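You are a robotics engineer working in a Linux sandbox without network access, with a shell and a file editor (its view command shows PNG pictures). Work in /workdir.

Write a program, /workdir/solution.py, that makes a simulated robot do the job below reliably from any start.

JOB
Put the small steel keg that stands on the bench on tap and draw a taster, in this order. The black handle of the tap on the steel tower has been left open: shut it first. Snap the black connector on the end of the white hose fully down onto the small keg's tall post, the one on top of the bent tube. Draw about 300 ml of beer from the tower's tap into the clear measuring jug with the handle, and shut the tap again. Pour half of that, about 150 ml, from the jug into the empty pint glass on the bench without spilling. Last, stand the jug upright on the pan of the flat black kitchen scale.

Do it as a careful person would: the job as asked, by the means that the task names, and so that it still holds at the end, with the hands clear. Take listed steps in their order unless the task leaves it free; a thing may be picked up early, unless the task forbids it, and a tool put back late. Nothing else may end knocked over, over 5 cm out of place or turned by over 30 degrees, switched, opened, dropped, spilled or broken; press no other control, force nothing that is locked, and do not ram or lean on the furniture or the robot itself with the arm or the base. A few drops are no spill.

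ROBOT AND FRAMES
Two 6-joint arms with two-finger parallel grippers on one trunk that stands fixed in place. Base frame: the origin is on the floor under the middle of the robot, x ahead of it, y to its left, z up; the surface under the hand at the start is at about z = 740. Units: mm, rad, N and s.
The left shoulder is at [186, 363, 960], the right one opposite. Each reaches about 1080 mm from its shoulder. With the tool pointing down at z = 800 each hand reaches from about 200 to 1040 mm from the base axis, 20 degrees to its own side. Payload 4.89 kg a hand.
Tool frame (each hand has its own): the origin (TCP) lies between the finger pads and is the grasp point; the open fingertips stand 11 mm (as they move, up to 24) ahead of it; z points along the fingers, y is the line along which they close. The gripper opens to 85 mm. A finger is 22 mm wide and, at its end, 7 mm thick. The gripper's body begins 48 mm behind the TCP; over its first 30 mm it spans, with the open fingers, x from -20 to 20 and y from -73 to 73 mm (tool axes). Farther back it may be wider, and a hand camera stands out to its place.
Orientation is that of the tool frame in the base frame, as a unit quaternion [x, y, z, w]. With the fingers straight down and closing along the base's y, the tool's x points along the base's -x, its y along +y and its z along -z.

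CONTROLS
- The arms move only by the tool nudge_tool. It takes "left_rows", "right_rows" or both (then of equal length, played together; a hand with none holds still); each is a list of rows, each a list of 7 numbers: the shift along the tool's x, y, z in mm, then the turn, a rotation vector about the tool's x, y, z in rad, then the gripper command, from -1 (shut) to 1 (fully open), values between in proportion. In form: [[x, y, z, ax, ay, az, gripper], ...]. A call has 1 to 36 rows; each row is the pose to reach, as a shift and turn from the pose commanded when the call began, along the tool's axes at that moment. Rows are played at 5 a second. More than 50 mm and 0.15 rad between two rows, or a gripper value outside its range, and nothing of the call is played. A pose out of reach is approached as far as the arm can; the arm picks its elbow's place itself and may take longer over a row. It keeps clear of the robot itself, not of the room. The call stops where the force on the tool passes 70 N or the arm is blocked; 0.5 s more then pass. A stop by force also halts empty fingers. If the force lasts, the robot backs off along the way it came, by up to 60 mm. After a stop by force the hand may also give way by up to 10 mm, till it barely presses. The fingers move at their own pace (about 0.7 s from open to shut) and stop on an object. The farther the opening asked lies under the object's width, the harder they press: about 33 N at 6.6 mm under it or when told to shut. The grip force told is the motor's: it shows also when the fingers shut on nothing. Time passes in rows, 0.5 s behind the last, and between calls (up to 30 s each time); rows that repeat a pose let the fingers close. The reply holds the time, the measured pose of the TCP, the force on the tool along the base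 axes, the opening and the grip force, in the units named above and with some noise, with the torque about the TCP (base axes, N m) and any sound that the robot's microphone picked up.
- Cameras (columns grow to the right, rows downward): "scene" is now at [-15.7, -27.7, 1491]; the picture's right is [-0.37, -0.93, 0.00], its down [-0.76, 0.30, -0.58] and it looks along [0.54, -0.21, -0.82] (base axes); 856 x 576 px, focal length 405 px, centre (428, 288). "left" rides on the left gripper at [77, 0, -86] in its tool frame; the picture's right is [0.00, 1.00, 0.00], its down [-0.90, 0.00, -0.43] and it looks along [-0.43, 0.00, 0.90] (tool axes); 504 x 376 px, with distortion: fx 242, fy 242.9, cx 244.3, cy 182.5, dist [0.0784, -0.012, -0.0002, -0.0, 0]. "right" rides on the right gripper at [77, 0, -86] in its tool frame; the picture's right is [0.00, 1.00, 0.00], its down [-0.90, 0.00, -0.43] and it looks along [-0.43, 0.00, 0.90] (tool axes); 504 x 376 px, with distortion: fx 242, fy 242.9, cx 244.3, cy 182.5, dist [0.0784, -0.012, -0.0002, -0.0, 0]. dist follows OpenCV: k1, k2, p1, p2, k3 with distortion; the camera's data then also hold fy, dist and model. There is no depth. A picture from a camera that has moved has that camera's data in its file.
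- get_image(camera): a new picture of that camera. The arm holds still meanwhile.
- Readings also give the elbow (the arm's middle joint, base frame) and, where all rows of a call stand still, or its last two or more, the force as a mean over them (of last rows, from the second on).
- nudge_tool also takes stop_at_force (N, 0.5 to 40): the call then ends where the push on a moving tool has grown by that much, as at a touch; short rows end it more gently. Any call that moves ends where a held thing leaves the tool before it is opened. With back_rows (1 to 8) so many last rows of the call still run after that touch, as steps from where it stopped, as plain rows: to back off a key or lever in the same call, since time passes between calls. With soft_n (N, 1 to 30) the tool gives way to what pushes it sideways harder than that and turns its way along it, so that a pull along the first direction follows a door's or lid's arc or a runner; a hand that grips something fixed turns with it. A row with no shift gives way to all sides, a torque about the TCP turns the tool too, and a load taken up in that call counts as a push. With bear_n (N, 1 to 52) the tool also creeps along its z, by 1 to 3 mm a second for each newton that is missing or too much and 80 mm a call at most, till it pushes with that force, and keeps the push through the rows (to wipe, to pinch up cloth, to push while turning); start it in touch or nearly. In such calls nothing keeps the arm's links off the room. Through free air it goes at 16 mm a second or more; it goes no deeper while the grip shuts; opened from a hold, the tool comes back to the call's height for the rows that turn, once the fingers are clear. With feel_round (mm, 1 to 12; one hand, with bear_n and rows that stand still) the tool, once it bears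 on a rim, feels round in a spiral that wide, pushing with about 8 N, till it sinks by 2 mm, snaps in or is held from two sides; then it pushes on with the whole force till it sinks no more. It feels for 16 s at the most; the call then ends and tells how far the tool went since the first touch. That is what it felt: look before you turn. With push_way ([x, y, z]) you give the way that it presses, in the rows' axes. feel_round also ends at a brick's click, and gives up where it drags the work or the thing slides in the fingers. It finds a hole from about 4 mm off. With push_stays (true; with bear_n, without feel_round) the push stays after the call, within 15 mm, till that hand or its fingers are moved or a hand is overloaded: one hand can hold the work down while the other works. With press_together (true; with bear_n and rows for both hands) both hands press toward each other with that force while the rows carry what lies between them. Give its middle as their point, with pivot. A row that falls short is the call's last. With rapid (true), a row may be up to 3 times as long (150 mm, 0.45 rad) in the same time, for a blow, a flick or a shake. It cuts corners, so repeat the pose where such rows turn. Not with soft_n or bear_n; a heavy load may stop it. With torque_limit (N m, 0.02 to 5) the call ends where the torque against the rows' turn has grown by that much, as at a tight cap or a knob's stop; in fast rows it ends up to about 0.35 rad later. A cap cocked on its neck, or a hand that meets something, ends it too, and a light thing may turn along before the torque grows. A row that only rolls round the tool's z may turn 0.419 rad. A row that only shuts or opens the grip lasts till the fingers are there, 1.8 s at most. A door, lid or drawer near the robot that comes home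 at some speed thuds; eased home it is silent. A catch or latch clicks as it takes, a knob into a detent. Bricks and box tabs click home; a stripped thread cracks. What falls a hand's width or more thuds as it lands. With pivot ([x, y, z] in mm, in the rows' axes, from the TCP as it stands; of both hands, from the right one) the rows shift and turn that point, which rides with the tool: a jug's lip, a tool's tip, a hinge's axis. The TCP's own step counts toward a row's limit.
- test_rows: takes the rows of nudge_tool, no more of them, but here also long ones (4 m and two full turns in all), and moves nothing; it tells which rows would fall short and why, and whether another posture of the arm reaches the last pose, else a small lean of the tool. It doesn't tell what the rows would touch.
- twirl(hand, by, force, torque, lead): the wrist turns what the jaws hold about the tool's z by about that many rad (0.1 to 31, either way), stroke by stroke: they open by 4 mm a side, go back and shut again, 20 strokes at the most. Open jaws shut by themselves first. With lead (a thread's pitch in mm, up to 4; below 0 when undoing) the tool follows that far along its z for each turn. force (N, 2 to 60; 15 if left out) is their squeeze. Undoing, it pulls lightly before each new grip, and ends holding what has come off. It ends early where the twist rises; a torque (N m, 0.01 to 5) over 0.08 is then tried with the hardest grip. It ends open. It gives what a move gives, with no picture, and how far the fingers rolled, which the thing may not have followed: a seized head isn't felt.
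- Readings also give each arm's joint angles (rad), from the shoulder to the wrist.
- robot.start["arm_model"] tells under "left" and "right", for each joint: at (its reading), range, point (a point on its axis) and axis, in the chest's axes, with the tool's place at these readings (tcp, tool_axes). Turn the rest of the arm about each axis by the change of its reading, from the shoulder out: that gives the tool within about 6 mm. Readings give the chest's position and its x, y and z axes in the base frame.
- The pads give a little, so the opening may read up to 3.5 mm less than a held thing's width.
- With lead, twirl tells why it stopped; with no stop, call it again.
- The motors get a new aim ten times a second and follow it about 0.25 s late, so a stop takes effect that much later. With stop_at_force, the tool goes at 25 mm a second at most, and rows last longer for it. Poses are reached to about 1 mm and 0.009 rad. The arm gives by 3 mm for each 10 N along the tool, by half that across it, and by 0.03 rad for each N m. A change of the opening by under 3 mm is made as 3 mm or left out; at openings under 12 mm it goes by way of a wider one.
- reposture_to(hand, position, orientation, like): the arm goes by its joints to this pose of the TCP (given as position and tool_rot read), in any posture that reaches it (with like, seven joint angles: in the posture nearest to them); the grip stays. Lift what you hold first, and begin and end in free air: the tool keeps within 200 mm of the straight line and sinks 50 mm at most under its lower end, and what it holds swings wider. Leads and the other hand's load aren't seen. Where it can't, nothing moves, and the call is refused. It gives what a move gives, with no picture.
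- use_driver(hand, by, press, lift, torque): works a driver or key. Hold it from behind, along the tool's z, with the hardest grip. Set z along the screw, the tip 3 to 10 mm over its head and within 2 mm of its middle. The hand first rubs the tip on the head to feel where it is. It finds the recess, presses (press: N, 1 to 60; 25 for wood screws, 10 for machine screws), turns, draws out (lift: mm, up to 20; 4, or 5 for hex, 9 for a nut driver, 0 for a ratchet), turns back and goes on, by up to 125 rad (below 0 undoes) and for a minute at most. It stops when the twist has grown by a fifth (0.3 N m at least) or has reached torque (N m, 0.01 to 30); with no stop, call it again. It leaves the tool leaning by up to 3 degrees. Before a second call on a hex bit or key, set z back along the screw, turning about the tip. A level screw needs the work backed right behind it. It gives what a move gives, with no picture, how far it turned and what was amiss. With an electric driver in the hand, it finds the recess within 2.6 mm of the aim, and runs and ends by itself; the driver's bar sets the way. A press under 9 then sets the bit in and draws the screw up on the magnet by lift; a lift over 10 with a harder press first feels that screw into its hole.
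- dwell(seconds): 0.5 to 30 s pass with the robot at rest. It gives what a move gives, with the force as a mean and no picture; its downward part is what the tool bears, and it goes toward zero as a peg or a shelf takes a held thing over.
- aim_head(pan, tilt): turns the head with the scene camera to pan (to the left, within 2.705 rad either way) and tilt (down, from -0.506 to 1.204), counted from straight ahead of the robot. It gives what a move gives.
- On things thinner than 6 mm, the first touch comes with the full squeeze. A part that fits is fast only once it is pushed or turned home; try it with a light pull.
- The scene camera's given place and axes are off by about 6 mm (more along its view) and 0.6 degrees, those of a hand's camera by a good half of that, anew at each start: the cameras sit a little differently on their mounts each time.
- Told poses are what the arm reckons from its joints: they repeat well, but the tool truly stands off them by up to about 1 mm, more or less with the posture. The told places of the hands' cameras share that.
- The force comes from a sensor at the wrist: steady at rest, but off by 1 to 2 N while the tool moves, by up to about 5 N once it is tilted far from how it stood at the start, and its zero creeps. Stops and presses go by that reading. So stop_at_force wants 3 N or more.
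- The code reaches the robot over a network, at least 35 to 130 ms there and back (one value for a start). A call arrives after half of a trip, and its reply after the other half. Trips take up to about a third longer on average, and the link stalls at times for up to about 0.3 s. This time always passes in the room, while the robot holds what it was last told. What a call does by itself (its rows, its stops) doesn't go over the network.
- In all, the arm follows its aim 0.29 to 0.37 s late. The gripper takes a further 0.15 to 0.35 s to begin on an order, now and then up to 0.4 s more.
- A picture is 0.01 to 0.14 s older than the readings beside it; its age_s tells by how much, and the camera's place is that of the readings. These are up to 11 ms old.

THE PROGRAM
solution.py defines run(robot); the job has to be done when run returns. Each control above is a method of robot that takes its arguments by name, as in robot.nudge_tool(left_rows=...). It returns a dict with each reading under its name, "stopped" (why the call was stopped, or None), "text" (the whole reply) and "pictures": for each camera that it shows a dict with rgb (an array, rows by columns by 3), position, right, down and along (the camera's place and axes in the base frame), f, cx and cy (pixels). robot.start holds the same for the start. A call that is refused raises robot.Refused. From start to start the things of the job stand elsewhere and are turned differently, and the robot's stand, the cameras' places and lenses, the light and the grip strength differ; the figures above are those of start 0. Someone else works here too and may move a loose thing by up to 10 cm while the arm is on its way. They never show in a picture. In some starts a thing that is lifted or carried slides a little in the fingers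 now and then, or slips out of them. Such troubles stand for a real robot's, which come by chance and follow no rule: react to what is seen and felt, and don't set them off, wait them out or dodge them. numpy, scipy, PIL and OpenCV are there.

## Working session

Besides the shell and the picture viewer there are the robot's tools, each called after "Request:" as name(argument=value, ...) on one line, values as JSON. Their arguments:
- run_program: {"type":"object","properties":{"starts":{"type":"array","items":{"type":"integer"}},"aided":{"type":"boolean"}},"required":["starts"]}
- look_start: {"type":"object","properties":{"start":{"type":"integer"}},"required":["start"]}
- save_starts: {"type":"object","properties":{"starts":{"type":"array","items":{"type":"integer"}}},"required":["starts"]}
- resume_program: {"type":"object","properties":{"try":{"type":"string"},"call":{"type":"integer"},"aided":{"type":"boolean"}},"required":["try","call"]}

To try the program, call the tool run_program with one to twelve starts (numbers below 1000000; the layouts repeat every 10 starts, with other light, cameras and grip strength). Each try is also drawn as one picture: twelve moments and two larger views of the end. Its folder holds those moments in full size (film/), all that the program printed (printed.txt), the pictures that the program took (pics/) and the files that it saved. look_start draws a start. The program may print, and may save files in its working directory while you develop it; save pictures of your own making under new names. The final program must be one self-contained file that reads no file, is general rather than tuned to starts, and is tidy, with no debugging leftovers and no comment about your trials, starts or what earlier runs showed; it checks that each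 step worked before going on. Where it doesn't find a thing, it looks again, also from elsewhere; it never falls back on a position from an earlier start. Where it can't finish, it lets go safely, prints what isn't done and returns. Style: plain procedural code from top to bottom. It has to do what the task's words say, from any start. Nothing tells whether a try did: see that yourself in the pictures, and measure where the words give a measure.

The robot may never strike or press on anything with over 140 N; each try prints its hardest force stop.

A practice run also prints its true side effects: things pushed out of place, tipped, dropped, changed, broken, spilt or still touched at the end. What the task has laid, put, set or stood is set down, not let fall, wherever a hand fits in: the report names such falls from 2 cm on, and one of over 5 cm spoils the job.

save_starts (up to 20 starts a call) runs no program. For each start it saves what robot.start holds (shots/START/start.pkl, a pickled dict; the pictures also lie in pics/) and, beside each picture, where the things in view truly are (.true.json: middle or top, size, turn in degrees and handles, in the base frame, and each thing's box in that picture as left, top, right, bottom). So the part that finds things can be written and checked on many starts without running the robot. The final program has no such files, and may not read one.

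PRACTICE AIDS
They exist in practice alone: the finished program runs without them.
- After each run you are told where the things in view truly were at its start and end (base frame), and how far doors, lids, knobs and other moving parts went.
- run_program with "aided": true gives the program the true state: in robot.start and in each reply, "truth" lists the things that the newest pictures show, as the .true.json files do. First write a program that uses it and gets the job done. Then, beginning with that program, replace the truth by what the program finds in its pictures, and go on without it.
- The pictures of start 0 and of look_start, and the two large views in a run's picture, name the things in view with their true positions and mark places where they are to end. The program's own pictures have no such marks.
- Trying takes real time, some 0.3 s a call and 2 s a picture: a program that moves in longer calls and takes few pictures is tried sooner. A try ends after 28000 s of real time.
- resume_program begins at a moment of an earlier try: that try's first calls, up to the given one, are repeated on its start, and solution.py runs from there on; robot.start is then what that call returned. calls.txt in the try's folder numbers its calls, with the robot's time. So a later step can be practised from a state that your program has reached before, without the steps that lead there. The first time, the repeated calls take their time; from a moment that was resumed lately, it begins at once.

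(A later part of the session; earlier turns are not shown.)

```bash
cd /workdir; cat src/d_steps.py
```

```text
# ---------------------------------------------------------------- the tap

def tap_pose(angle):
    pivot, axes = found['tap']
    lever = axes @ turn(-Y, angle)
    return pivot + TAP_GRIP * lever[:, 2], lever @ frame([np.cos(1.0), 0, -np.sin(1.0)], -Z)


def tap_swing(start, end):
    return [tap_pose(angle) for angle in np.linspace(start, end, 7)[1:]]


def reach_for_tap(robot, angle):
    place, axes = tap_pose(angle)
    grips['left'] = 0.3
    require(travel(robot, 'left', place - 75 * axes[:, 2], axes), 'there is no way to the tap')
    trim(robot, 'left')


def grip_tap(robot, angle):
    """Grips the handle, and corrects the tap's place by the sideways force. If it misses, the hand draws back."""
    place, axes = tap_pose(angle)
    if glide(robot, 'left', place, stop_at_force=12):
        free = force('left')
        set_grip(robot, 'left', 0)
        if 12 < readings['left_width'] < 28:
            shift = np.clip((force('left') - free) @ axes[:, 1] / 6.7, -5, 5) * axes[:, 1]
            log('tap shift', shift, readings['left_width'])
            found['tap'] = found['tap'][0] + shift, found['tap'][1]
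            return True
    show('left', 'TAP MISSED')
    let_go(robot, 'left')
    return False


def let_go(robot, hand):
    """Opens the fingers and draws the hand straight back."""
    set_grip(robot, hand, 55)
    place, axes = aims[hand]
    glide(robot, hand, place - 75 * axes[:, 2])


def shut_tap(robot, angle):
    """Pushes the handle back until its stop is felt, unless it is seen to be fully shut."""
    felt = False
    for _ in range(6):
        if angle < (0.06 if felt else 0.025):
            obstacles.pop('open handle', None)
            return
        reach_for_tap(robot, angle)
        if grip_tap(robot, angle):
            play(robot, 'left', tap_swing(angle, min(angle, 0.04)))
            felt = not glide(robot, 'left', *tap_pose(-0.15), step=1.5, stop_at_force=7)
            show('left', 'shut')
            let_go(robot, 'left')
            angle = tap_angle(robot)
        else:
            angle = find_tap(robot)
    raise RuntimeError('the tap does not shut')


def run_tap(robot, millilitres):
    """With the handle in the fingers: opens the tap, and shuts it when so much has run."""
    wide, rows = TAP_OPEN - 0.03, round((millilitres / FLOW - TAP_LAG) * 5)
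    opened = play(robot, 'left', tap_swing(0, wide))
    play(robot, 'left', [aims['left']] * rows + tap_swing(wide, TAP_SHUT) if opened else [tap_pose(TAP_SHUT)])
    let_go(robot, 'left')
    shut_tap(robot, tap_angle(robot))
    return opened


# ---------------------------------------------------------------- the connector

def plug_pose(height, aside=(0, 0)):
    """The tool's pose that holds the connector's mouth this far above the post's tip."""
    (tip, axis), axes = found['post'], insert_axes()
    return tip + (height + COLLAR) * axis + axes[:, 1:] @ aside - axes @ found['grip'][:3], axes


def plug_grip_pose():
    figures = found['plug']
    return figures[:3] + 3 * heading(figures[3]) + 14 * Z, frame(-Z, heading(figures[3]))


def take_plug(robot):
    """Picks the connector off the bench by its collar, with the camera toward its top. False if that failed."""
    find_plug(robot)
    grips['right'] = 0.1
    place, axes = plug_grip_pose()
    require(travel(robot, 'right', place + 55 * Z, axes), 'there is no way to the connector')
    trim(robot, 'right')
    if not plug_is_there(robot):
        return False
    place, axes = plug_grip_pose()
    glide(robot, 'right', place + 25 * Z, axes)
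    if glide(robot, 'right', place + 2 * Z, step=8, stop_at_force=10):
        glide(robot, 'right', place - 10 * Z, step=1, stop_at_force=4)
    show('right', 'touch')
    if pose('right')[0][2] > place[2] + 6:
        return False
    glide(robot, 'right', pose('right')[0] + 3 * Z, axes)
    set_grip(robot, 'right', 0)
    collar = axes.T @ (found['plug'][:3] - pose('right')[0])
    found['grip'] = np.array([collar[0], 0, collar[2], 0, 0, np.pi - found['plug'][5]])
    log('grip', found['grip'])
    loads['right'] = PLUG_BALLS
    return glide(robot, 'right', aims['right'][0] + 35 * Z) and plug_is_held(robot)


def plug_is_held(robot):
    """Looks how the connector sits in the fingers now. False if it has gone or has slid too far to be pushed on."""
    figures = plug_in_hand(robot)
    if figures is None:
        return False
    found['grip'] = figures
    return figures[0] > -12 and figures[2] < 19


def low_beside_keg():
    """The tool's pose with the connector upright, low over the place where it lay."""
    away = unit((found['plug'][:3] - found['keg']) * [1, 1, 0])
    return found['keg'] + max(240, (found['plug'][:3] - found['keg']) @ away) * away + 170 * Z, insert_axes()


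def bring_plug(robot):
    """Stands the connector up while it is still low over the bench, then lifts it over the post."""
    return (travel(robot, 'right', *low_beside_keg()) and plug_is_held(robot)
            and travel(robot, 'right', *plug_pose(45)) and plug_is_held(robot))


def seat_plug(robot):
    """Feels for the post with the connector's mouth and pushes it home. True once the snap is heard."""
    axis = found['post'][1]

    def depth():
        return (plug_pose(0)[0] - pose('right')[0]) @ axis

    if not post_is_there(robot):
        return False
    for aside in ((0, 0), (0, 0), (0, 3.5), (0, -3.5), (3, 0), (-3, 0)):
        glide(robot, 'right', *plug_pose(25, aside))
        glide(robot, 'right', *plug_pose(4, aside), step=8)
        trim(robot, 'right')
        way = (aims['right'][1].T @ -axis).tolist()
        play(robot, 'right', [aims['right']] * 10, bear_n=10, feel_round=3, push_way=way)
        show('right', 'feel')
        log('depth', depth())
        for push in (24, 30):
            if 'snap' not in readings['text'] and depth() > 4 and readings['right_width'] > 17:
                play(robot, 'right', [aims['right']] * 20, bear_n=push, push_way=way)
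                show('right', 'push')
                log('depth', depth())
        if 'snap' in readings['text']:
            return True
        glide(robot, 'right', aims['right'][0] + (depth() + 35) * axis, step=8)
        if not plug_is_held(robot):
            return False
    return False


def put_plug_back(robot):
    """Lays the connector, if it is still in the fingers, where it was taken from, and frees the hand."""
    if 'right' in loads and readings['right_width'] > 17:
        place, axes = plug_grip_pose()
        if aims['right'][0][2] > place[2] + 100:
            travel(robot, 'right', *low_beside_keg())
        if travel(robot, 'right', place + 45 * Z, axes):
            glide(robot, 'right', place - 5 * Z, step=4, stop_at_force=5)
    loads.pop('right', None)
    let_go(robot, 'right')


def connect_keg(robot):
    for _ in range(5):
        if 'post' not in found:
            find_post(robot)
            require(park(robot, 'right'), 'the right arm cannot get out of the way')
        if take_plug(robot) and bring_plug(robot):
            if seat_plug(robot):
                break
            put_plug_back(robot)
            found.pop('post')
        else:
            put_plug_back(robot)
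        show('right', 'AGAIN')
    else:
        raise RuntimeError('the connector does not go onto the post')
    (tip, axis), across = found['post'], aims['right'][1][:, 1]
    loads.pop('right')
    let_go(robot, 'right')
    hose = tip + 80 * across * np.cos(found['grip'][5])
    obstacles['post'][1:] = [(*(tip + 20 * axis)[:2], 25, 0, tip[2] + 45), (*hose[:2], 55, 0, tip[2] + 30)]
    depth = plug_depth(robot)
    log('seated depth', depth)
    require(depth is not None and depth > PLUG_DEPTH - 5, 'the connector does not sit on the post')
    park(robot, 'right')


# ---------------------------------------------------------------- handling the jug

def fresh_hold(side):
    """The tool's pose in the jug's frame: one finger inside the rim, the other outside the handle."""
    return JUG_GRIP, frame(-Z, side * Y)


def hold_pose(foot, axes, hold):
    return foot + axes @ hold[0], axes @ hold[1]


def standing(foot, angle):
    return foot, turn(Z, angle)


def jug_load(hold):
    return np.column_stack([(JUG_BALLS[:, :3] - hold[0]) @ hold[1], JUG_BALLS[:, 3]])


def jug_pose(hand, tool=None):
    """The held jug's foot and axes, as the tool is now or at the given pose."""
    place, axes = tool or aims[hand]
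    axes = axes @ found['hold'][1].T
    return place - axes @ found['hold'][0], axes


def jug_place(hand):
    foot, axes = jug_pose(hand)
    return foot, np.arctan2(axes[1, 0], axes[0, 0])


def hovering(foot, angle):
    """The jug's pose at or over this place, clear of the bench, the drip tray and the scale."""
    (pivot, axes), scale = found['tap'], found['scale']
    slabs = (pivot - 55 * axes[:, 0], axes, (68, 84)), (scale[:3], turn(Z, scale[3]), (110, 84))
    gap = min(np.linalg.norm(np.maximum(np.abs((foot - middle) @ sides)[:2] - half, 0))
              for middle, sides, half in slabs)
    height = BENCH + np.interp(gap, [60, 90], [TRAY_HEIGHT + 16, JUG_HOVER])
    return standing(np.array([*foot[:2], max(height, foot[2])]), angle)


def room_for(hand, jug_poses, hold, ignore=()):
    """The least gap while the hand holds the jug at these poses in turn."""
    path = [inverse(hand, *hold_pose(foot, axes, hold)) for foot, axes in jug_poses]
    if any(q is None for q in path) or (len(path) > 1 and np.abs(np.diff(path, axis=0)).max() > 0.5):
        return -np.inf
    return min(clearance(hand, q, jug_load(hold), ('jug', 'bench', *ignore)) for q in path)


def clutter(foot):
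    """How far, up to 60 mm, a jug at this place reaches beyond the bench that was seen to be bare."""
    return np.clip(np.linalg.norm(found['spots'][:, :2] - foot[:2], axis=1).min() - 15, 0, 60)


def jug_way(hand, foot, angle):
    """Poses that take the held jug to just over this place, or None. So that a slip does no harm, they keep close
    to the bench and go round what stands on it; they go over a thing only where there is no good way round."""
    (here, now), hold, low = jug_place(hand), found['hold'], BENCH + JUG_HOVER
    stride = np.array([25, 25, 60, np.pi / 12])
    steps = [*itertools.product((-1, 0, 1), (-1, 0, 1), [0], (-1, 0, 1)), (0, 0, 1, 0), (0, 0, -1, 0)]
    start, goal = np.array([*here, now]), np.array([*foot[:2], low + 60 * round((foot[2] - low) / 60), angle])
    first = np.round((start - goal) / stride).astype(int)
    room_here, room_there = [room_for(hand, [hovering(end[:3], end[3])], hold) for end in (start, goal)]
    frontier, seen = [(0, 0, (*first[:3], first[3] % 24), [], joints(hand))], set()
    while frontier and room_there > min(-14, room_here - 10):
        _, cost, cell, way, before = heapq.heappop(frontier)
        point = goal + stride * cell if way else start
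        if cell in seen or not BENCH - 20 < point[2] < BENCH + 290:
            continue
        q = inverse(hand, *hold_pose(*hovering(point[:3], point[3]), hold))
        if q is not None and np.abs(q - before).max() > 0.7:
            continue
        seen.add(cell)
        room = clearance(hand, q, loads[hand], ['bench'])
        if room <= min(2, room_here - 6, room_there - 6):
            continue
        way = way + [point.tolist()]
        if cell == (0, 0, 0, 0):
            return eased([*way, goal])
        cost += np.interp(room, [-20, 10, 35], [950, 50, 0]) + (150 if point[2] > low + 30 else clutter(point))
        for step in steps:
            to = (cell[0] + step[0], cell[1] + step[1], cell[2] + step[2], (cell[3] + step[3]) % 24)
            if to not in seen:
                spent = cost + np.linalg.norm(np.multiply(step, [25, 25, 60, 15]))
                left = np.linalg.norm([25 * to[0], 25 * to[1], 60 * to[2], 15 * min(to[3], 24 - to[3])])
                heapq.heappush(frontier, (spent + 1.5 * left, spent, to, way, q.tolist()))
    return None


def eased(way):
    """Hovering poses, a short row apart, along these points (x, y, z, heading) with the corners taken off."""
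    way = np.array(way)
    way[:, 3] = np.unwrap(way[:, 3])
    way[1:-1] = (way[:-2] + 2 * way[1:-1] + way[2:]) / 4
    along = np.cumsum([0, *np.linalg.norm(np.diff(way, axis=0) * [1, 1, 1, 150], axis=1)])
    rows = np.linspace(0, along[-1], int(along[-1] / 16) + 2)[1:]
    points = np.column_stack([np.interp(rows, along, values) for values in way.T])
    return [hovering(point[:3], point[3]) for point in points]


def over_jug(foot, angle, side):
    return hold_pose(*standing(foot + 80 * Z + 25 * heading(angle), angle), fresh_hold(side))


def room_to_grip(hand, foot, angle, side):
    return min(clearance(hand, inverse(hand, *tool), None, ['jug'])
               for tool in (over_jug(foot, angle, side), hold_pose(*standing(foot, angle), fresh_hold(side))))


def wrist_roll(hand, foot, angle, hold):
    """How far the wrist is rolled from the middle of its range while it holds the jug at this place."""
    q = inverse(hand, *hold_pose(*standing(foot, angle), hold))
    return np.pi if q is None else abs(q[5])


def grams_borne(robot, hand):
    return -note(robot.dwell(seconds=1.0))[hand + '_mean force'][2] / 0.00981


def reach_for_jug(robot, hand, offsets, onward):
    """Takes the open hand over the rim, at the angle from the handle and turned the way that leaves most room here
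    and is best for what comes next. False if there is no way."""
    def merit(choice):
        hold = fresh_hold(choice[1])
        return min(2 * room[choice], onward(hold)) - 2 * wrist_roll(hand, foot, angle + choice[0], hold)

    foot, angle = found['jug']
    room = {(offset, side): room_to_grip(hand, foot, angle + offset, side) for offset in offsets for side in (1, -1)}
    log('here', room)
    for offset, side in sorted(room, key=merit, reverse=True):
        if room[offset, side] > 0 and travel(robot, hand, *over_jug(foot, angle + offset, side)):
            found['offset'], found['side'] = offset, side
            trim(robot, hand)
            return True
    return False


def shift_jug(robot, hand):
    """Takes a jug whose handle is out of reach by its wall, and stands it where the handle can be gripped."""
    offsets = np.radians([-130, -95, -60, 60, 95, 130])
    require(reach_for_jug(robot, hand, offsets, lambda hold: 50), 'there is no way to the jug')
    if not jug_is_there(robot, hand):
        return
    found['hold'] = hold_pose(0 * Z, turn(Z, found['offset']), (JUG_WALL, fresh_hold(found['side'])[1]))
    place, axes = hold_pose(*standing(*found['jug']), found['hold'])
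    goal = free_spot(hand, *found['jug'], hand)
    glide(robot, hand, place + 50 * Z, axes)
    if not glide(robot, hand, place, step=15, stop_at_force=8):
        glide(robot, hand, place + 70 * Z)
        return
    obstacles.pop('jug')
    loads[hand] = jug_load(found['hold'])
    way = jug_way(hand, *goal)
    require(way, 'there is no room to turn the jug')
    set_grip(robot, hand, 0)
    show(hand, 'WALL')
    way = line(jug_pose(hand), hovering(*found['jug']), 8) + way
    if not play(robot, hand, [hold_pose(*each, found['hold']) for each in way]):
        goal = np.array([*jug_place(hand)[0][:2], BENCH]), jug_place(hand)[1]
    lower_jug(robot, hand, *goal)
    show(hand, 'SHIFTED')


def take_jug(robot, hand, onward=lambda hold: 40):
    """Finds the jug, grips it, lifts it a little and weighs it. False if it is not held well."""
    grips[hand] = 0.75
    find_jug(robot, hand)
    if not reach_for_jug(robot, hand, [0], onward):
        shift_jug(robot, hand)
        return False
    if not jug_is_there(robot, hand):
        return False
    found['hold'] = fresh_hold(found['side'])
    place, axes = hold_pose(*standing(*found['jug']), found['hold'])
    glide(robot, hand, place + 60 * Z, axes)
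    empty = grams_borne(robot, hand)
    if glide(robot, hand, place, step=15, stop_at_force=8):
        set_grip(robot, hand, 0)
    if not 42 < readings[hand + '_width'] < 56:
        show(hand, 'MISSED')
        set_grip(robot, hand, 75)
        glide(robot, hand, place + 80 * Z)
        return False
    obstacles.pop('jug')
    loads[hand] = jug_load(found['hold'])
    if not carry(robot, hand, line(jug_pose(hand), hovering(*found['jug']), 8)):
        return False
    found['contents'] = grams_borne(robot, hand) - empty - JUG_GRAMS
    log('contents', found['contents'])
    return True


def carry(robot, hand, jug_poses):
    """Moves the jug in short legs with a look at it after each. False once it has slid too far or has gone."""
    highest = max(JUG_GRIP[2] + JUG_SLIDE, found['hold'][0][2] + 4)
    for leg in np.array_split(np.arange(len(jug_poses)), -(-len(jug_poses) // 7)):
        went = play(robot, hand, [hold_pose(*jug_poses[k], found['hold']) for k in leg])
        hold = jug_in_hand(robot, hand)
        show(hand, 'CARRYSTOP', not went)
        if hold is None:
            return False
        found['hold'], loads[hand] = hold, jug_load(hold)
        if not went or hold[0][2] > highest:
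            return False
    return True


def convey(robot, hand, foot, angle):
    way = jug_way(hand, foot, angle)
    log('convey', foot, np.degrees(angle), way and len(way))
    return way is not None and carry(robot, hand, way)


def release_jug(robot, hand, foot, angle):
    set_grip(robot, hand, 72)
    loads.pop(hand)
    glide(robot, hand, aims[hand][0] + 60 * Z)
    mark_jug(foot, angle)


def lower_jug(robot, hand, foot, angle):
    """Sets the jug down from just above this place, by touch, and takes the hand off it. False if nothing bears it."""
    place, axes = hold_pose(*standing(foot, angle), found['hold'])
    if glide(robot, hand, place + 8 * Z, axes, step=5, stop_at_force=7):
        if glide(robot, hand, place - 20 * Z, step=2, stop_at_force=7) and readings[hand + '_width'] > 35:
            show(hand, 'NO TOUCH')
            glide(robot, hand, place + 30 * Z)
            return False
    show(hand, 'set')
    release_jug(robot, hand, foot, angle)
    return True


def free_spot(hand, near, angle, taker):
    """The nearest bare place, and heading, where the hand can stand the jug and the taker can grip it."""
    spots = found['spots']
    for foot in spots[np.argsort(np.linalg.norm((spots - near)[:, :2], axis=1))]:
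        for swung in angle + np.array([0, 0.5, -0.5, 1, -1, 1.6, -1.6, 2.3, -2.3]):
            if (room_for(hand, [hovering(foot, swung)], found['hold']) > 18
                    and max(room_to_grip(taker, foot, swung, side) for side in (1, -1)) > 18):
                return foot, swung
    raise RuntimeError('there is no free place for the jug')


def stand_jug(robot, hand, foot, angle):
    return convey(robot, hand, foot, angle) and lower_jug(robot, hand, foot, angle)


def rest_jug(robot, hand):
    """Frees the hand: stands the jug on the nearest safe place or, if it has left the grip, draws back from it."""
    for attempt in range(6):
        if hand not in loads:
            return
        foot, angle = jug_place(hand)
        below = np.array([*foot[:2], BENCH]), angle
        if readings[hand + '_width'] < 35:
            show(hand, 'GONE')
            release_jug(robot, hand, *below)
        elif attempt > 3 and foot[2] < BENCH + 50:
            lower_jug(robot, hand, *below)
        else:
            places = found['jug'], free_spot(hand, foot, angle, hand)
            stand_jug(robot, hand, *min(places, key=lambda place: np.linalg.norm((place[0] - foot)[:2])))
            log('rested', *found['jug'])
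    require(hand not in loads, 'the jug cannot be set down')


# ---------------------------------------------------------------- drawing and pouring

def under_tap(angle, out=0):
    """The jug's foot with the spout over its far half, or drawn out from there by its handle."""
    pivot, axes = found['tap']
    return (pivot - SPOUT_AHEAD * axes[:, 0]) * [1, 1, 0] + (22 + out) * heading(angle) + (BENCH + TRAY_HEIGHT) * Z


def tray_plan(hold):
    """The most room that this hold leaves to push the jug under the spout, and the handle's heading that gives it."""
    def room(angle):
        way = [standing(under_tap(angle, out) + 16 * Z, angle) for out in (0, 50, 100)]
        return min(room_for('left', way, hold, ['spout', 'tap']), room_for('left', way[2:], hold))

    return max((room(angle), angle) for angle in tap_yaw() + np.radians(np.arange(100, 230, 10)))


def jug_to_tray(robot):
    for _ in range(8):
        if take_jug(robot, 'left', lambda hold: min(25, tray_plan(hold)[0])):
            _, angle = tray_plan(found['hold'])
            if stand_jug(robot, 'left', under_tap(angle), angle):
                glide(robot, 'left', *over_jug(*found['jug'], found['side']))
                if jug_is_there(robot, 'left'):
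                    return
        rest_jug(robot, 'left')
    raise RuntimeError('the jug does not stand under the tap')


def draw_beer(robot):
    find_glass(robot)
    jug_to_tray(robot)
    for attempt in range(5):
        foot = found['jug'][0]
        reach_for_tap(robot, 0)
        if attempt < 1 and not rim_is_there(robot, JUG_RADIUS, foot + JUG_RIM * Z, 0.08):
            find_jug(robot, 'left')
            if np.linalg.norm(found['jug'][0] - foot) > 10:
                jug_to_tray(robot)
        elif grip_tap(robot, 0) and run_tap(robot, TASTER):
            return
        else:
            shut_tap(robot, find_tap(robot))
    raise RuntimeError('the tap does not open')


def pour_pose(angle, lift, tilt):
    """The jug's pose, tilted by so many degrees with its lip at the glass. It starts beside the glass, or lifted."""
    axes = turn(Z, angle) @ turn(Y, -np.radians(tilt))
    back = np.interp(tilt, [0, 20, 40, 52, 62, 90], [64 - 0.4 * lift, 46 - 0.2 * lift, 24, 14, 12, 10])
    rise = np.interp(tilt, [0, 20, 40, 52, 62, 90], [26 + lift, 36 + 0.6 * lift, 40 + 0.15 * lift, 36, 29, 25])
    return found['glass'] + back * heading(angle) + rise * Z - axes @ [-JUG_LIP, 0, JUG_HEIGHT], axes


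def pour_plan(hold):
    """The best way to pour with this hold, as its merit, the heading of the jug's handle and the lift at the start."""
    def merit(angle, lift):
        poses = [pour_pose(angle, lift, tilt) for tilt in np.linspace(0, HALF_TILT + 5, 11)]
        room = room_for('left', poses, hold, ['glass'])
        drawback = 12 + lift / 30 if lift else clutter(poses[0][0]) / 2
        return min(room, 22) - drawback + 3 * np.cos(angle - found['jug'][1]) if room > 0 else -np.inf

    return max((merit(angle, lift), angle, lift) for angle in np.arange(36) * np.pi / 18 for lift in (0, 50, 170))


def pour(robot, angle, lift):
    """Tilts the jug over the glass until only half of the taster can stay in it. False if that was broken off."""
    tilt, done, before = 0, False, grams_borne(robot, 'left')
    for goal in (25, 50, 56, 60, 63, 66, HALF_TILT):
        tilts, tilt = np.linspace(tilt, goal, 7)[1:], goal
        if not carry(robot, 'left', [pour_pose(angle, lift, each) for each in tilts]):
            break
    else:
        note(robot.dwell(seconds=8))
        done = True
    tilts = np.linspace(tilt, 0, int(tilt / 4) + 2)[1:]
    play(robot, 'left', [hold_pose(*pour_pose(angle, lift, each), found['hold']) for each in tilts])
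    found['poured'] += before - grams_borne(robot, 'left')
    log('poured', found['poured'])
    return done


def jug_to_glass(robot):
    """Stands the jug beside the glass, so that the pour can follow on a fresh look and a fresh grip."""
    find_glass(robot)
    _, angle, lift = max(pour_plan(fresh_hold(side)) for side in (1, -1))
    for _ in range(8):
        if take_jug(robot, 'left'):
            require(found['contents'] > TASTER / 2, 'the jug is too light to hold the taster')
            if stand_jug(robot, 'left', *free_spot('left', pour_pose(angle, lift, 0)[0], angle, 'left')):
                return
        rest_jug(robot, 'left')
    raise RuntimeError('the jug does not get to the glass')


def pour_half(robot):
    """A pour that the weight in the hand does not confirm is made once more, which cannot take too much."""
    jug_to_glass(robot)
    found['poured'], pours = 0, 0
    for _ in range(8):
        find_glass(robot)
        if take_jug(robot, 'left', lambda hold: pour_plan(hold)[0]):
            merit, angle, lift = pour_plan(found['hold'])
            log('pour heading', np.degrees(angle), lift, merit, clutter(pour_pose(angle, lift, 0)[0]))
            require(merit > -np.inf, 'there is no room to pour')
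            if convey(robot, 'left', pour_pose(angle, lift, 0)[0], angle) and pour(robot, angle, lift):
                pours += 1
                if found['poured'] > TASTER / 6 or pours > 1:
                    return
        rest_jug(robot, 'left')
    raise RuntimeError('the pour was broken off too often')


def hand_over_jug(robot):
    """The left hand stands the jug where the right one can take it."""
    for _ in range(8):
        if ('left' in loads or take_jug(robot, 'left')) and stand_jug(
                robot, 'left', *free_spot('left', BETWEEN_ARMS, jug_place('left')[1], 'right')):
            require(park(robot, 'left'), 'the left arm cannot get out of the way')
            return
        rest_jug(robot, 'left')
    raise RuntimeError('the jug does not get to the right hand')


def jug_to_scale(robot):
    hand_over_jug(robot)
    for _ in range(8):
        find_scale(robot)
        if take_jug(robot, 'right'):
            pan, hold = pan_centre(), found['hold']
            angle = max(np.arange(24) * np.pi / 12, key=lambda a: min(40, room_for('right', [hovering(pan, a)], hold))
                        - 3 * wrist_roll('right', pan, a, hold))
            if (convey(robot, 'right', pan, angle) and scale_is_there(robot)
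                    and lower_jug(robot, 'right', pan, angle) and jug_is_on_scale(robot)):
                return
        rest_jug(robot, 'right')
    raise RuntimeError('the jug is not on the scale')
```

```bash
cd /workdir; cat src/a_motion.py; cat src/e_run.py; cat src/final.py; cat src/b.sh
```

```text
"""Puts the small keg on tap, draws 300 ml, pours half of it into the pint glass and stands the jug on the scale.

The things are found by fitting their outlines to the pictures of the hands' cameras. The left hand works the tap and
pours; the right hand plugs in the connector and puts the jug on the scale. Units are mm, rad, N and s, in the base
frame. A pose is a place with a matrix of axes; obstacles are upright columns (x, y, radius, bottom, top).
"""
import heapq
import itertools

import cv2
import numpy as np
from scipy.spatial.transform import Rotation

X, Y, Z = np.eye(3)
BENCH = 740.0

# The arms
SIDE = {'left': -1, 'right': 1}
ARM_BASE = {'left': np.array([60.0, 420, 960]), 'right': np.array([60.0, -420, 960])}
UPPER_ARM, FOREARM, WRIST_OFFSET, WRIST_LINK, TOOL_LENGTH = 425.0, 392.0, 134.0, 100.0, 242.0
JOINT_LOW = np.array([-2.9, -1.6, 0.25, -1.1, 0.2, -3.0])
JOINT_HIGH = np.array([2.9, 1.9, 2.82, 4.7, 2.9, 3.0])
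HAND_BALLS = np.array([[0, 0, -110, 45], [0, 35, -60, 40], [0, -35, -60, 40], [0, 38, -15, 22], [0, -38, -15, 22],
                       [0, 25, 8, 18], [0, -25, 8, 18], [80, 0, -92, 26], [60, 0, -120, 22]], float)
NECK, STAND = (-60, 0, 110, 0, 1580), (-20000, 0, 20175, 0, 800)
CAMERA_AT = np.array([77.0, 0, -86])
CLEAR_VIEW, FINGER_ROW = 0.16, 212
VIEW_DATA = ('rgb', 'position', 'right', 'down', 'along', 'f', 'fy', 'cx', 'cy', 'dist')
LOOKOUTS = ((330, 430, 1330, 0), (330, 160, 1360, 0), (480, 160, 1360, 0.35), (480, 430, 1360, 0.35))
BETWEEN_ARMS = np.array([260, 40, BENCH])

# The things: heights above the bench or their own foot, and sizes
TAP_HEIGHT, TAP_GRIP, SPOUT_AHEAD, TRAY_HEIGHT = 283.0, 78.0, 40.0, 18.0
TAP_OPEN, TAP_SHUT = 0.56, -0.045
KEG_RADIUS, KEG_HEIGHT, POST_HEIGHT = 113.0, 297.0, 470.0
PLUG_RADIUS, COLLAR, PLUG_DEPTH = 12.7, 10.0, 20.0
PLUG_BALLS = np.array([[15.0, 0, 12, 25], [-5, 0, 12, 16]])
JUG_HEIGHT, JUG_RIM, JUG_RADIUS, JUG_LIP, JUG_GRAMS = 145.0, 143.5, 58.5, 71.0, 160.0
JUG_GRIP, JUG_WALL, JUG_SAG = np.array([79.0, 0, 113]), np.array([57.0, 0, 125]), 0.035
JUG_HOVER, JUG_SLIDE = 20.0, 9.0
JUG_BALLS = np.array([[*(radius * np.array([np.cos(a), np.sin(a)])), z, 22] for a in np.arange(6) * np.pi / 3
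                      for z, radius in ((15, 30), (70, 34), (125, 38))]
                     + [[-58, 0, 135, 14], [95, 0, 35, 16], [95, 0, 80, 16]])
GLASS_HEIGHT, GLASS_RADIUS = 149.0, 39.7
PAN_HEIGHT, PAN_AHEAD = 18.0, 19.0

# The beer: ml to draw, the tap's ml a second, the seconds that opening and shutting add, the tilt that leaves half
TASTER, FLOW, TAP_LAG, HALF_TILT = 300.0, 46.7, 2.05, 68.8

readings = {}   # the robot's latest readings
aims = {}       # each hand's commanded pose
grips = {}      # each hand's gripper command
loads = {}      # balls, in the tool's frame, that cover what a hand holds
mounts = {}     # where each hand's camera sits in the tool's frame
obstacles = {}  # the columns that cover each known thing
found = {}      # where the things were last seen, and how they sit in the fingers


# ---------------------------------------------------------------- geometry

def unit(v):
    return np.asarray(v, float) / np.linalg.norm(v)


def heading(angle):
    return np.array([np.cos(angle), np.sin(angle), 0])


def turn(axis, angle):
    return cv2.Rodrigues(unit(axis) * angle)[0]


def frame(z, x):
    """Axes with the given z, and with x as near to the given one as it can be."""
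    z = unit(z)
    x = unit(x - z * (z @ x))
    return np.column_stack([x, np.cross(z, x), z])


def turn_between(first, second):
    return Rotation.from_matrix(first.T @ second).as_rotvec()


# ---------------------------------------------------------------- kinematics and clearance

def forward(hand, q):
    """The tool's place and axes at these joint angles, and the corners of the arm from the shoulder out."""
    out, across = heading(SIDE[hand] * q[0]), SIDE[hand] * heading(SIDE[hand] * q[0] + np.pi / 2)
    pitch = q[1] + q[2] - q[3]
    link = np.cos(pitch) * out - np.sin(pitch) * Z
    z = np.cos(q[4]) * across - np.sin(q[4]) * (np.sin(pitch) * out + np.cos(pitch) * Z)
    elbow = ARM_BASE[hand] + UPPER_ARM * (np.sin(q[1]) * out + np.cos(q[1]) * Z)
    wrist = elbow + FOREARM * (np.sin(q[1] + q[2]) * out + np.cos(q[1] + q[2]) * Z)
    centre = wrist + WRIST_OFFSET * across + WRIST_LINK * link
    corners = [ARM_BASE[hand] + WRIST_OFFSET * across, elbow + WRIST_OFFSET * across, elbow, wrist,
               wrist + WRIST_OFFSET * across, centre]
    return centre + TOOL_LENGTH * z, frame(z, turn(z, SIDE[hand] * q[5]) @ -link), corners


def inverse(hand, place, axes):
    """The joint angles for a pose in the arm's usual posture, or None if it is out of reach."""
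    side, z = SIDE[hand], axes[:, 2]
    centre = place - TOOL_LENGTH * z - ARM_BASE[hand]
    if np.hypot(*centre[:2]) <= WRIST_OFFSET:
        return None
    yaw = np.arctan2(centre[1], centre[0]) - side * np.arcsin(WRIST_OFFSET / np.hypot(*centre[:2]))
    out, across = heading(yaw), side * heading(yaw + np.pi / 2)
    pitch = np.arctan2(-z @ out, -z[2])
    link = np.cos(pitch) * out - np.sin(pitch) * Z
    wrist = centre - WRIST_LINK * link
    fold = ((wrist @ out) ** 2 + wrist[2] ** 2 - UPPER_ARM ** 2 - FOREARM ** 2) / (2 * UPPER_ARM * FOREARM)
    if abs(fold) > 1:
        return None
    elbow = np.arccos(fold)
    shoulder = np.arctan2(wrist @ out, wrist[2]) - np.arctan2(FOREARM * np.sin(elbow), UPPER_ARM + FOREARM * fold)
    q = np.array([side * yaw, shoulder, elbow, (shoulder + elbow - pitch + 1.3) % (2 * np.pi) - 1.3,
                  np.arccos(np.clip(across @ z, -1, 1)),
                  side * np.arctan2(np.cross(axes[:, 0], link) @ z, -link @ axes[:, 0])])
    return q if np.all((q > JOINT_LOW) & (q < JOINT_HIGH)) else None


def joints(hand):
    return np.delete(np.array(readings[hand + '_joint angles'], float), 2)


def rod(start, end, radius, count):
    return np.column_stack([np.linspace(start, end, count), np.full(count, radius)])


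def arm_balls(hand, q, load):
    """Balls (x, y, z, radius) that cover the upper arm, the forearm, and the wrist with the hand and its load."""
    place, axes, (shoulder, outer_elbow, elbow, wrist, knee, centre) = forward(hand, q)
    carried = HAND_BALLS if load is None else np.vstack([HAND_BALLS, load])
    far = np.vstack([rod(wrist, knee, 48, 3), rod(1.2 * knee - 0.2 * centre, centre, 46, 3),
                     rod(centre - 20 * axes[:, 2], centre + 90 * axes[:, 2], 46, 3),
                     np.column_stack([place + carried[:, :3] @ axes.T, carried[:, 3]])])
    return rod(shoulder, outer_elbow, 62, 8), rod(elbow, wrist, 48, 8), far


def gap_between(first, second):
    apart = np.linalg.norm(first[:, None, :3] - second[None, :, :3], axis=2)
    return (apart - first[:, None, 3] - second[None, :, 3]).min()


def clearance(hand, q, load=None, ignore=()):
    """The least gap between the arm with its load and the bench, the known things on it and the robot itself."""
    if q is None:
        return -np.inf
    upper, fore, far = arm_balls(hand, q, load)
    other = 'left' if hand == 'right' else 'right'
    balls = np.vstack([fore, far])
    columns = [(*ARM_BASE[hand][:2], 75, 0, 1030), (*ARM_BASE[other][:2], 230, 0, 1060), NECK, STAND]
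    columns = np.array(columns + [c for name in obstacles if name not in ignore for c in obstacles[name]])
    aside = np.linalg.norm(balls[:, None, :2] - columns[:, :2], axis=2) - columns[:, 2]
    above = np.maximum(balls[:, 2:3] - columns[:, 4], columns[:, 3] - balls[:, 2:3])
    outside = np.where((aside > 0) & (above > 0), np.hypot(aside, above), np.maximum(aside, above))
    over_bench = np.inf if 'bench' in ignore else (balls[:, 2] - balls[:, 3]).min() - BENCH
    return min((outside - balls[:, 3:]).min(), over_bench, gap_between(far, upper), gap_between(far[9:], fore[:-1]),
               gap_between(balls, np.vstack(arm_balls(other, joints(other), None))) - 30)


# ---------------------------------------------------------------- motion

def note(reply):
    readings.update(reply)
    return reply


def pose(hand):
    return np.array(readings[hand + '_position'], float), Rotation.from_quat(readings[hand + '_tool_rot']).as_matrix()


def force(hand):
    return np.array(readings[hand + '_contact_force'], float)


def play(robot, hand, poses, **options):
    """Runs the tool through the poses, a row each where they are near enough. False if it was stopped on the way."""
    poses = [between for start, end in zip([aims[hand]] + poses, poses) for between in line(start, end, 48)]
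    while poses:
        place, axes = aims[hand]
        rows = [[*(axes.T @ (p - place)), *turn_between(axes, r), grips[hand]] for p, r in poses[:36]]
        rows = rows[:next((k for k, row in enumerate(rows) if np.linalg.norm(row[3:6]) > 2.2), len(rows))]
        reply = note(robot.nudge_tool(**{hand + '_rows': np.array(rows).tolist()}, **options))
        cut_short = bool(reply['stopped']) or 'out of reach' in reply['text']
        aims[hand] = pose(hand) if cut_short or 'bear_n' in options else poses[len(rows) - 1]
        if cut_short:
            return False
        poses = poses[len(rows):]
    return True


def line(start, end, step):
    """Poses from start to end on a straight line, at most step mm apart."""
    swing = turn_between(start[1], end[1])
    count = int(max(np.linalg.norm(end[0] - start[0]) / step, np.linalg.norm(swing) / min(0.13, step / 200))) + 1
    return [(start[0] + (end[0] - start[0]) * k / count, start[1] @ cv2.Rodrigues(swing * k / count)[0])
            for k in range(1, count + 1)]


def glide(robot, hand, place, axes=None, step=25, **options):
    end = (place, aims[hand][1] if axes is None else axes)
    return play(robot, hand, line(aims[hand], end, step) + [end], **options)


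def set_grip(robot, hand, width):
    grips[hand] = width / 42.5 - 1
    play(robot, hand, [aims[hand]] * 4)


def joint_path(hand, corners, step):
    path = []
    for start, end in zip(corners, corners[1:]):
        places, axes = zip(*[forward(hand, q)[:2] for q in np.linspace(start, end, 9)])
        count = int(8 * max(np.linalg.norm(np.diff(places, axis=0), axis=1).max() / step,
                            max(np.linalg.norm(turn_between(a, b)) for a, b in zip(axes, axes[1:])) / 0.11)) + 1
        path += list(np.linspace(start, end, count + 1)[1:])
    return path


def plan_route(hand, start, goal, step):
    """The shortest path in joint angles, direct or by a detour, that keeps clear of all that is known, or None."""
    def shifted(share, shift):
        place, axes, _ = forward(hand, start + (goal - start) * share)
        return inverse(hand, place + shift, axes)

    def length(via):
        places = [forward(hand, q)[0] for q in (start, *via, goal)]
        return np.linalg.norm(np.diff(places, axis=0), axis=1).sum() if via else 0

    def spare(q):
        gap, place = clearance(hand, q, loads.get(hand)), forward(hand, q)[0]
        if gap < min(8, *(room - 4 for _, room in ends)):
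            return -np.inf
        return gap - min(35, *(room - 3 + 0.25 * np.linalg.norm(place - end) for end, room in ends))

    ends = [(forward(hand, q)[0], clearance(hand, q, loads.get(hand))) for q in (start, goal)]
    shifts = [np.array([ahead, aside, up]) for up in (0, 80, 160, 260, 380) for ahead, aside in
              ((0, 0), (90, 0), (-90, 0), (-170, 0), (-280, 0), (0, 130), (0, -130), (-130, 150), (-130, -150))]
    shares = [[0.5], [0], [1], [0.25], [0.75], [0, 1], [0.25, 0.75]]
    detours = [[]] + [[shifted(share, shift) for share in some] for shift in shifts[1:] for some in shares]
    best, most = None, -np.inf
    for via in sorted((via for via in detours if all(q is not None for q in via)), key=length):
        path = joint_path(hand, [start, *via, goal], step)
        if all(spare(q) > most for q in path[2::3] + path[::3] + path[1::3]):
            best, most = path, min(map(spare, path))
            if most >= 0:
                break
    return best


def route_to(hand, place, axes, step):
    """Poses that take the tool through free air to this pose, or None if there is no clear way."""
    start, goal = inverse(hand, *aims[hand]), inverse(hand, place, axes)
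    if clearance(hand, goal, loads.get(hand)) < -5:
        return None
    path = plan_route(hand, joints(hand) if start is None else start, goal, step)
    if path is None:
        return None
    return [forward(hand, q)[:2] for q in path]


def travel(robot, hand, place, axes, step=42):
    poses = route_to(hand, place, axes, step)
    return poses is not None and play(robot, hand, poses + poses[-1:])


def trim(robot, hand):
    """Takes up what is left between the pose aimed at and the pose reached."""
    wanted, reached = aims[hand], pose(hand)
    aims[hand] = reached
    if np.linalg.norm(wanted[0] - reached[0]) < 15:
        glide(robot, hand, *wanted)


def park(robot, hand):
    return travel(robot, hand, np.array([330.0, -430 * SIDE[hand], 1330]), frame(-Z, -X))


def require(condition, trouble):
    if not condition:
        raise RuntimeError(trouble)


# ---------------------------------------------------------------- the job

def first_shut_tap(robot):
    shut_tap(robot, find_tap(robot))
    park(robot, 'left')


def clear_hand(robot, hand):
    """Sets down what the hand still holds, and takes it out of the way."""
    try:
        if loads.get(hand) is PLUG_BALLS:
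            put_plug_back(robot)
        rest_jug(robot, hand)
        park(robot, hand)
    except Exception as trouble:
        print('The %s hand is not clear: %s.' % (hand, trouble))


def run(robot):
    note(robot.start)
    for hand in SIDE:
        aims[hand], grips[hand] = pose(hand), 1.0
    steps = [('look over the bench', survey), ('shut the tap', first_shut_tap), ('connect the keg', connect_keg),
             ('draw the taster', draw_beer), ('pour half into the glass', pour_half),
             ('stand the jug on the scale', jug_to_scale)]
    try:
        require(park(robot, 'left') and park(robot, 'right'), 'the arms cannot get out of the way')
        while steps:
            steps[0][1](robot)
            steps.pop(0)
        display(robot)
    except Exception as trouble:
        print('Stopped: %s. Not done: %s.' % (trouble, '; '.join(name for name, _ in steps)))
        log(__import__('traceback').format_exc())
        show('left')
        show('right')
    for hand in SIDE:
        clear_hand(robot, hand)
import re,ast,sys
s='\n\n'.join(open('/workdir/src/'+f).read().strip('\n')+'\n' for f in ('a_motion.py','b_match.py','b_models.py','c_find.py','d_steps.py','e_run.py'))
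s=re.sub(r'^ *(log|log_truth|show|keep|display)\(.*\n','',s,flags=re.M)
s=re.sub(r'\n{4,}','\n\n\n',s)
t=ast.parse(s)
names=[n.id for n in ast.walk(t) if isinstance(n,ast.Name) and isinstance(n.ctx,ast.Load)]
defs=[n.name for n in t.body if isinstance(n,ast.FunctionDef)]+[x.id for n in t.body if isinstance(n,ast.Assign) for x in ast.walk(n.targets[0]) if isinstance(x,ast.Name)]+[(a.asname or a.name) for n in t.body if isinstance(n,(ast.Import,ast.ImportFrom)) for a in n.names]
print('unused',[d for d in defs if d not in names], 'dupes',[d for d in set(defs) if defs.count(d)>1])
import builtins
for f in t.body:
    if isinstance(f,ast.FunctionDef):
        st={n.id for n in ast.walk(f) if isinstance(n,ast.Name) and isinstance(n.ctx,ast.Store)}|{a.arg for n in ast.walk(f) if isinstance(n,ast.arguments) for a in n.args+[x for x in (n.kwarg,n.vararg) if x]}|{n.name for n in ast.walk(f) if isinstance(n,(ast.FunctionDef,ast.ExceptHandler)) and n is not f}
        ld={n.id for n in ast.walk(f) if isinstance(n,ast.Name) and isinstance(n.ctx,ast.Load)}
        if ld-st-set(defs)-set(dir(builtins)): print('UNDEFINED',f.name,ld-st-set(defs)-set(dir(builtins)))
        if st-ld-{'_'}: print('unused local',f.name,st-ld-{'_'})
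        if st&set(defs): print('shadows',f.name,st&set(defs))
for k,l in enumerate(s.split('\n')):
    if len(l)>120: print('long',k+1,len(l),l.strip()[:60])
open(sys.argv[1],'w').write(s); print(s.count('\n'),'lines')
#!/bin/bash
cd /workdir/src; ./mk.sh a_motion.py x_dbg.py b_match.py b_models.py c_find.py d_steps.py e_run.py; cd ..; python3 -c "import solution" && wc -l solution.py
```

```bash
cd /workdir/tmp; cat mock.py; echo ------; cat t_rand.py; echo -----; cat t_hard.py; echo ----; cat t_move.py; ls -t | head -20
```

```text
import sys,pickle,time,glob,numpy as np
exec(''.join(open('/workdir/src/'+f).read() for f in ('a_motion.py','b_match.py','b_models.py','c_find.py','d_steps.py','e_run.py')))
np.set_printoptions(precision=2,suppress=True,linewidth=200)
L=[((0,0),(270,73,-116),(571,159)),((0,0),(295,171,-3),(437,501)),((0,0),(391,264,172),(623,167)),((100,-50),(363,298,36),(709,122)),((0,50),(319,505,-82),(468,266)),((50,50),(323,135,150),(586,205)),((0,0),(271,222,-61),(619,170)),((50,0),(302,342,78),(522,216)),((50,0),(400,184,-90),(680,378)),((0,0),(301,327,11),(440,464))]
def setj(h,p,R):
    q=inverse(h,p,R)
    if q is None: LOG.append('!!IK'); q=joints(h)
    readings[h+'_joint angles']=np.insert(q,2,0); aims[h]=p,R; readings[h+'_position']=p; readings[h+'_tool_rot']=Rotation.from_matrix(R).as_quat()
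LOG=[];TRACE=[];CNT=[0]
def log(*a):
    if a[0] in('convey',): LOG.append('%s@%d,s%d,q%.1f>%s'%(np.round(a[1][:2]).astype(int),a[2]%360,found['side'],joints('left' if 'left' in loads else 'right')[5],a[3]))
    if a[0]=='pour heading': LOG.append('pour%d/L%d/%d/c%d'%a[1:])
def show(h,tag='',*a):
    if tag=='SHIFTED': LOG.append('SHIFT(%d,s%d)'%(np.degrees(found['offset']),found['side']))
def play(robot,hand,poses,**o):
    for p,R in poses:
        if o.get('stop_at_force')==7 and hand in loads and jug_pose(hand,(p,R))[0][2]<739: return False
        setj(hand,p,R)
        if hand in loads: TRACE.append((*jug_pose(hand)[0],jug_place(hand)[1],clearance(hand,joints(hand),loads[hand],['bench','glass'] if jug_pose(hand)[1][2,2]<0.99 else ['bench'])))
    return True
def set_grip(robot,hand,w): readings[hand+'_width']=max(w,49)
def grams_borne(robot,hand): CNT[0]+=1; return (1000-80*CNT[0])*(hand in loads)
def picture(*a): return {}
def find_jug(robot,hand): require(look_down(robot,hand,found['jug'][0]+145*Z,260,1.45 if found['jug'][0][2]<745 else 1.25),'no look jug')
def find_glass(robot): require(look_down(robot,'left',found['glass'],250),'no look glass')
def find_scale(robot): require(look_down(robot,'right',found['scale'][:3],380),'no look scale')
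jug_is_there=rim_is_there=scale_is_there=jug_is_on_scale=lambda *a:True
def jug_in_hand(robot,hand): return found['hold']
class R:
    def dwell(s,**k): return {}
def world(off,jug,glass,spots):
    for d in (obstacles,found,loads): d.clear()
    o=np.array([*off,0.]); mark_keg(o+[508,-45,740]); mark_tap(o+[820,150,1023],0); obstacles.pop('open handle')
    mark_post(np.array([*(o+[476.6,-72.9,1209.6]),-0.23,-0.17])); tip,axis=found['post']
    for h in SIDE: setj(h,np.array([330.0,-430*SIDE[h],1330]),frame(-Z,-X))
    hose=tip-80*insert_axes()[:,1]
    obstacles['post'][1:] = [(*(tip + 20 * axis)[:2], 25, 0, tip[2] + 45), (*hose[:2], 55, 0, tip[2] + 30)]
    a=np.radians(jug[2]); mark_jug(np.array([*jug[:2],740.])-15.5*heading(a),a); mark_glass(np.array([*glass,889.]))
    found['scale']=np.array([*(o+[339,-470,758]),0]); found['spots']=spots
def go(l,spots):
    world(*l,spots); CNT[0]=0; LOG.clear(); TRACE.clear(); t=time.time(); s0=found['jug'][0]
    try:
        jug_to_tray(R()); reach_for_tap(R(),0); pour_half(R()); jug_to_scale(R())
    except RuntimeError as e: LOG.append('FAIL '+str(e))
    T=np.array(TRACE+[(0,0,0,0,99)]); print(l,' '.join(LOG),'minroom %.0f high %d/%d %.0fs'%(T[:,4].min(),(T[:,2]>790).sum(),len(T),time.time()-t),flush=True)
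    im=np.full((480,640,3),255,np.uint8); px=lambda p:(int(320-p[1]*0.5),int(520-p[0]*0.5))
    for s in spots: cv2.circle(im,px(s),2,(170,220,170),-1)
    for n in obstacles:
        for c in obstacles[n]: cv2.circle(im,px(c),int(c[2]*0.5),(120,120,120),1)
    for k,t in enumerate(T[:-1]):
        c=(255,0,0) if t[2]>790 else (0,0,255); cv2.circle(im,px(t),2,c,-1)
        if k%6==0: cv2.line(im,px(t),px(t[:3]+50*heading(t[3])),c,1)
    return im
if __name__=='__main__':
    S=pickle.load(open('spots.pkl','rb')); ims=[go(L[k],S[k]) for k in eval(sys.argv[1])]
    from cam import sheet; sheet(ims,4,'v.png',0.75)
------
import mock
from mock import *
import traceback
S=pickle.load(open('spots.pkl','rb'))
U=np.vstack([S[k]-[*L[k][0],0] for k in range(10)]); U=np.unique(np.round(U/20)*20,axis=0); U[:,2]=740; U=U[U[:,0]<680]
U=U[np.linalg.norm(U[:,:2]-[508,-45],axis=1)>160]
rng=np.random.default_rng(int(sys.argv[1]))
def jih(robot,hand):
    g,a=found['hold']
    if rng.random()<0.04: g=g+[0,0,rng.uniform(3,10)]
    f=fresh_hold(found['side']); sag=turn(Y,-rng.uniform(0.02,0.07)); return g,sag.T@f[1]
mock.jug_in_hand=jih

n=0
while n<int(sys.argv[2]):
    off=np.array([rng.choice([0,0,50,100]),rng.choice([-50,0,0,50])])
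    g=np.array([rng.uniform(420,660),rng.uniform(150,510)]); j=np.array([rng.uniform(260,420),rng.uniform(60,510)])
    if np.linalg.norm(g-j)<175 or np.linalg.norm(j-[508,-45])<250 or np.linalg.norm(g-[508,-45])<200 or np.linalg.norm(g-[545,505])<90: continue
    n+=1; sp=U[np.linalg.norm(U[:,:2]-g,axis=1)>50]+[*off,0]
    try: go((tuple(map(int,off)),(*map(int,j+off),int(rng.uniform(-180,180))),tuple(map(int,g+off))),sp)
    except Exception: print('CRASH',off,j,g); traceback.print_exc()
-----
import mock
from mock import *
import traceback
S=pickle.load(open('spots.pkl','rb'))
U=np.vstack([S[k]-[*L[k][0],0] for k in range(10)]); U=np.unique(np.round(U/20)*20,axis=0); U[:,2]=740; U=U[U[:,0]<680]
U=U[np.linalg.norm(U[:,:2]-[508,-45],axis=1)>160]
def show(h,tag='',*a):
    if tag=='SHIFTED': LOG.append('SHIFT(%d,s%d)->%s@%d'%(np.degrees(found['offset']),found['side'],found['jug'][0][:2].round(),np.degrees(found['jug'][1])))
mock.show=show
mock.grams_borne=lambda robot,hand:500*(hand in loads)
C=eval(sys.argv[1]); ims=[]
for off,j,g in C:
    sp=U[np.linalg.norm(U[:,:2]-g,axis=1)>50]+[*off,0]
    try: ims.append(go((off,(j[0]+off[0],j[1]+off[1],j[2]),(g[0]+off[0],g[1]+off[1])),sp))
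    except Exception: print('CRASH',off,j,g); traceback.print_exc()
from cam import sheet; sheet(ims,3,sys.argv[2],0.8)
----
import mock
from mock import *
import traceback
S=pickle.load(open('spots.pkl','rb'))
rng=np.random.default_rng(int(sys.argv[1]))
def show(h,tag='',*a):
    if tag=='SHIFTED': LOG.append('SHIFT(%d,s%d)->%s@%d'%(np.degrees(found['offset']),found['side'],found['jug'][0][:2].round(),np.degrees(found['jug'][1])))
mock.show=show
fj=mock.find_jug; N=[0,0]
def find_jug(robot,hand):
    N[0]+=1
    if N[0]==N[1]:
        for _ in range(50):
            f,a=found['jug']; f2=f+100*heading(rng.uniform(0,6.3)); f2[2]=740; a2=a+rng.uniform(-0.4,0.4)
            cols=np.array([c for n in obstacles if n not in('jug','spout') for c in obstacles[n] if c[3]<880])
            pts=[(f2,60),(f2+85*heading(a2),18)]
            if all((np.linalg.norm(cols[:,:2]-p[:2],axis=1)-cols[:,2]).min()>r for p,r in pts) and f2[0]>240 and f2[0]<found['tap'][0][0]-180:
                mark_jug(f2,a2); LOG.append('MOVED%d %s@%d'%(N[1],f2[:2].round(),np.degrees(a2))); break
    fj(robot,hand)
mock.find_jug=find_jug
for n in range(int(sys.argv[2])):
    k=rng.integers(10); N[:]=0,rng.choice([1,2,3,4,4,4])
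    try: go(L[k],S[k])
    except Exception: print('CRASH',k); traceback.print_exc()
v.png
disp2.py
surveys.pkl
t_bulk.py
t_mem.py
final_041.py
r2.txt
r1.txt
t_rand.py
mock.py
e12.py
mv1.txt
mv2.txt
e11.py
t_move.py
h2.png
h2.txt
h1.png
h1.txt
t_hard.py
```

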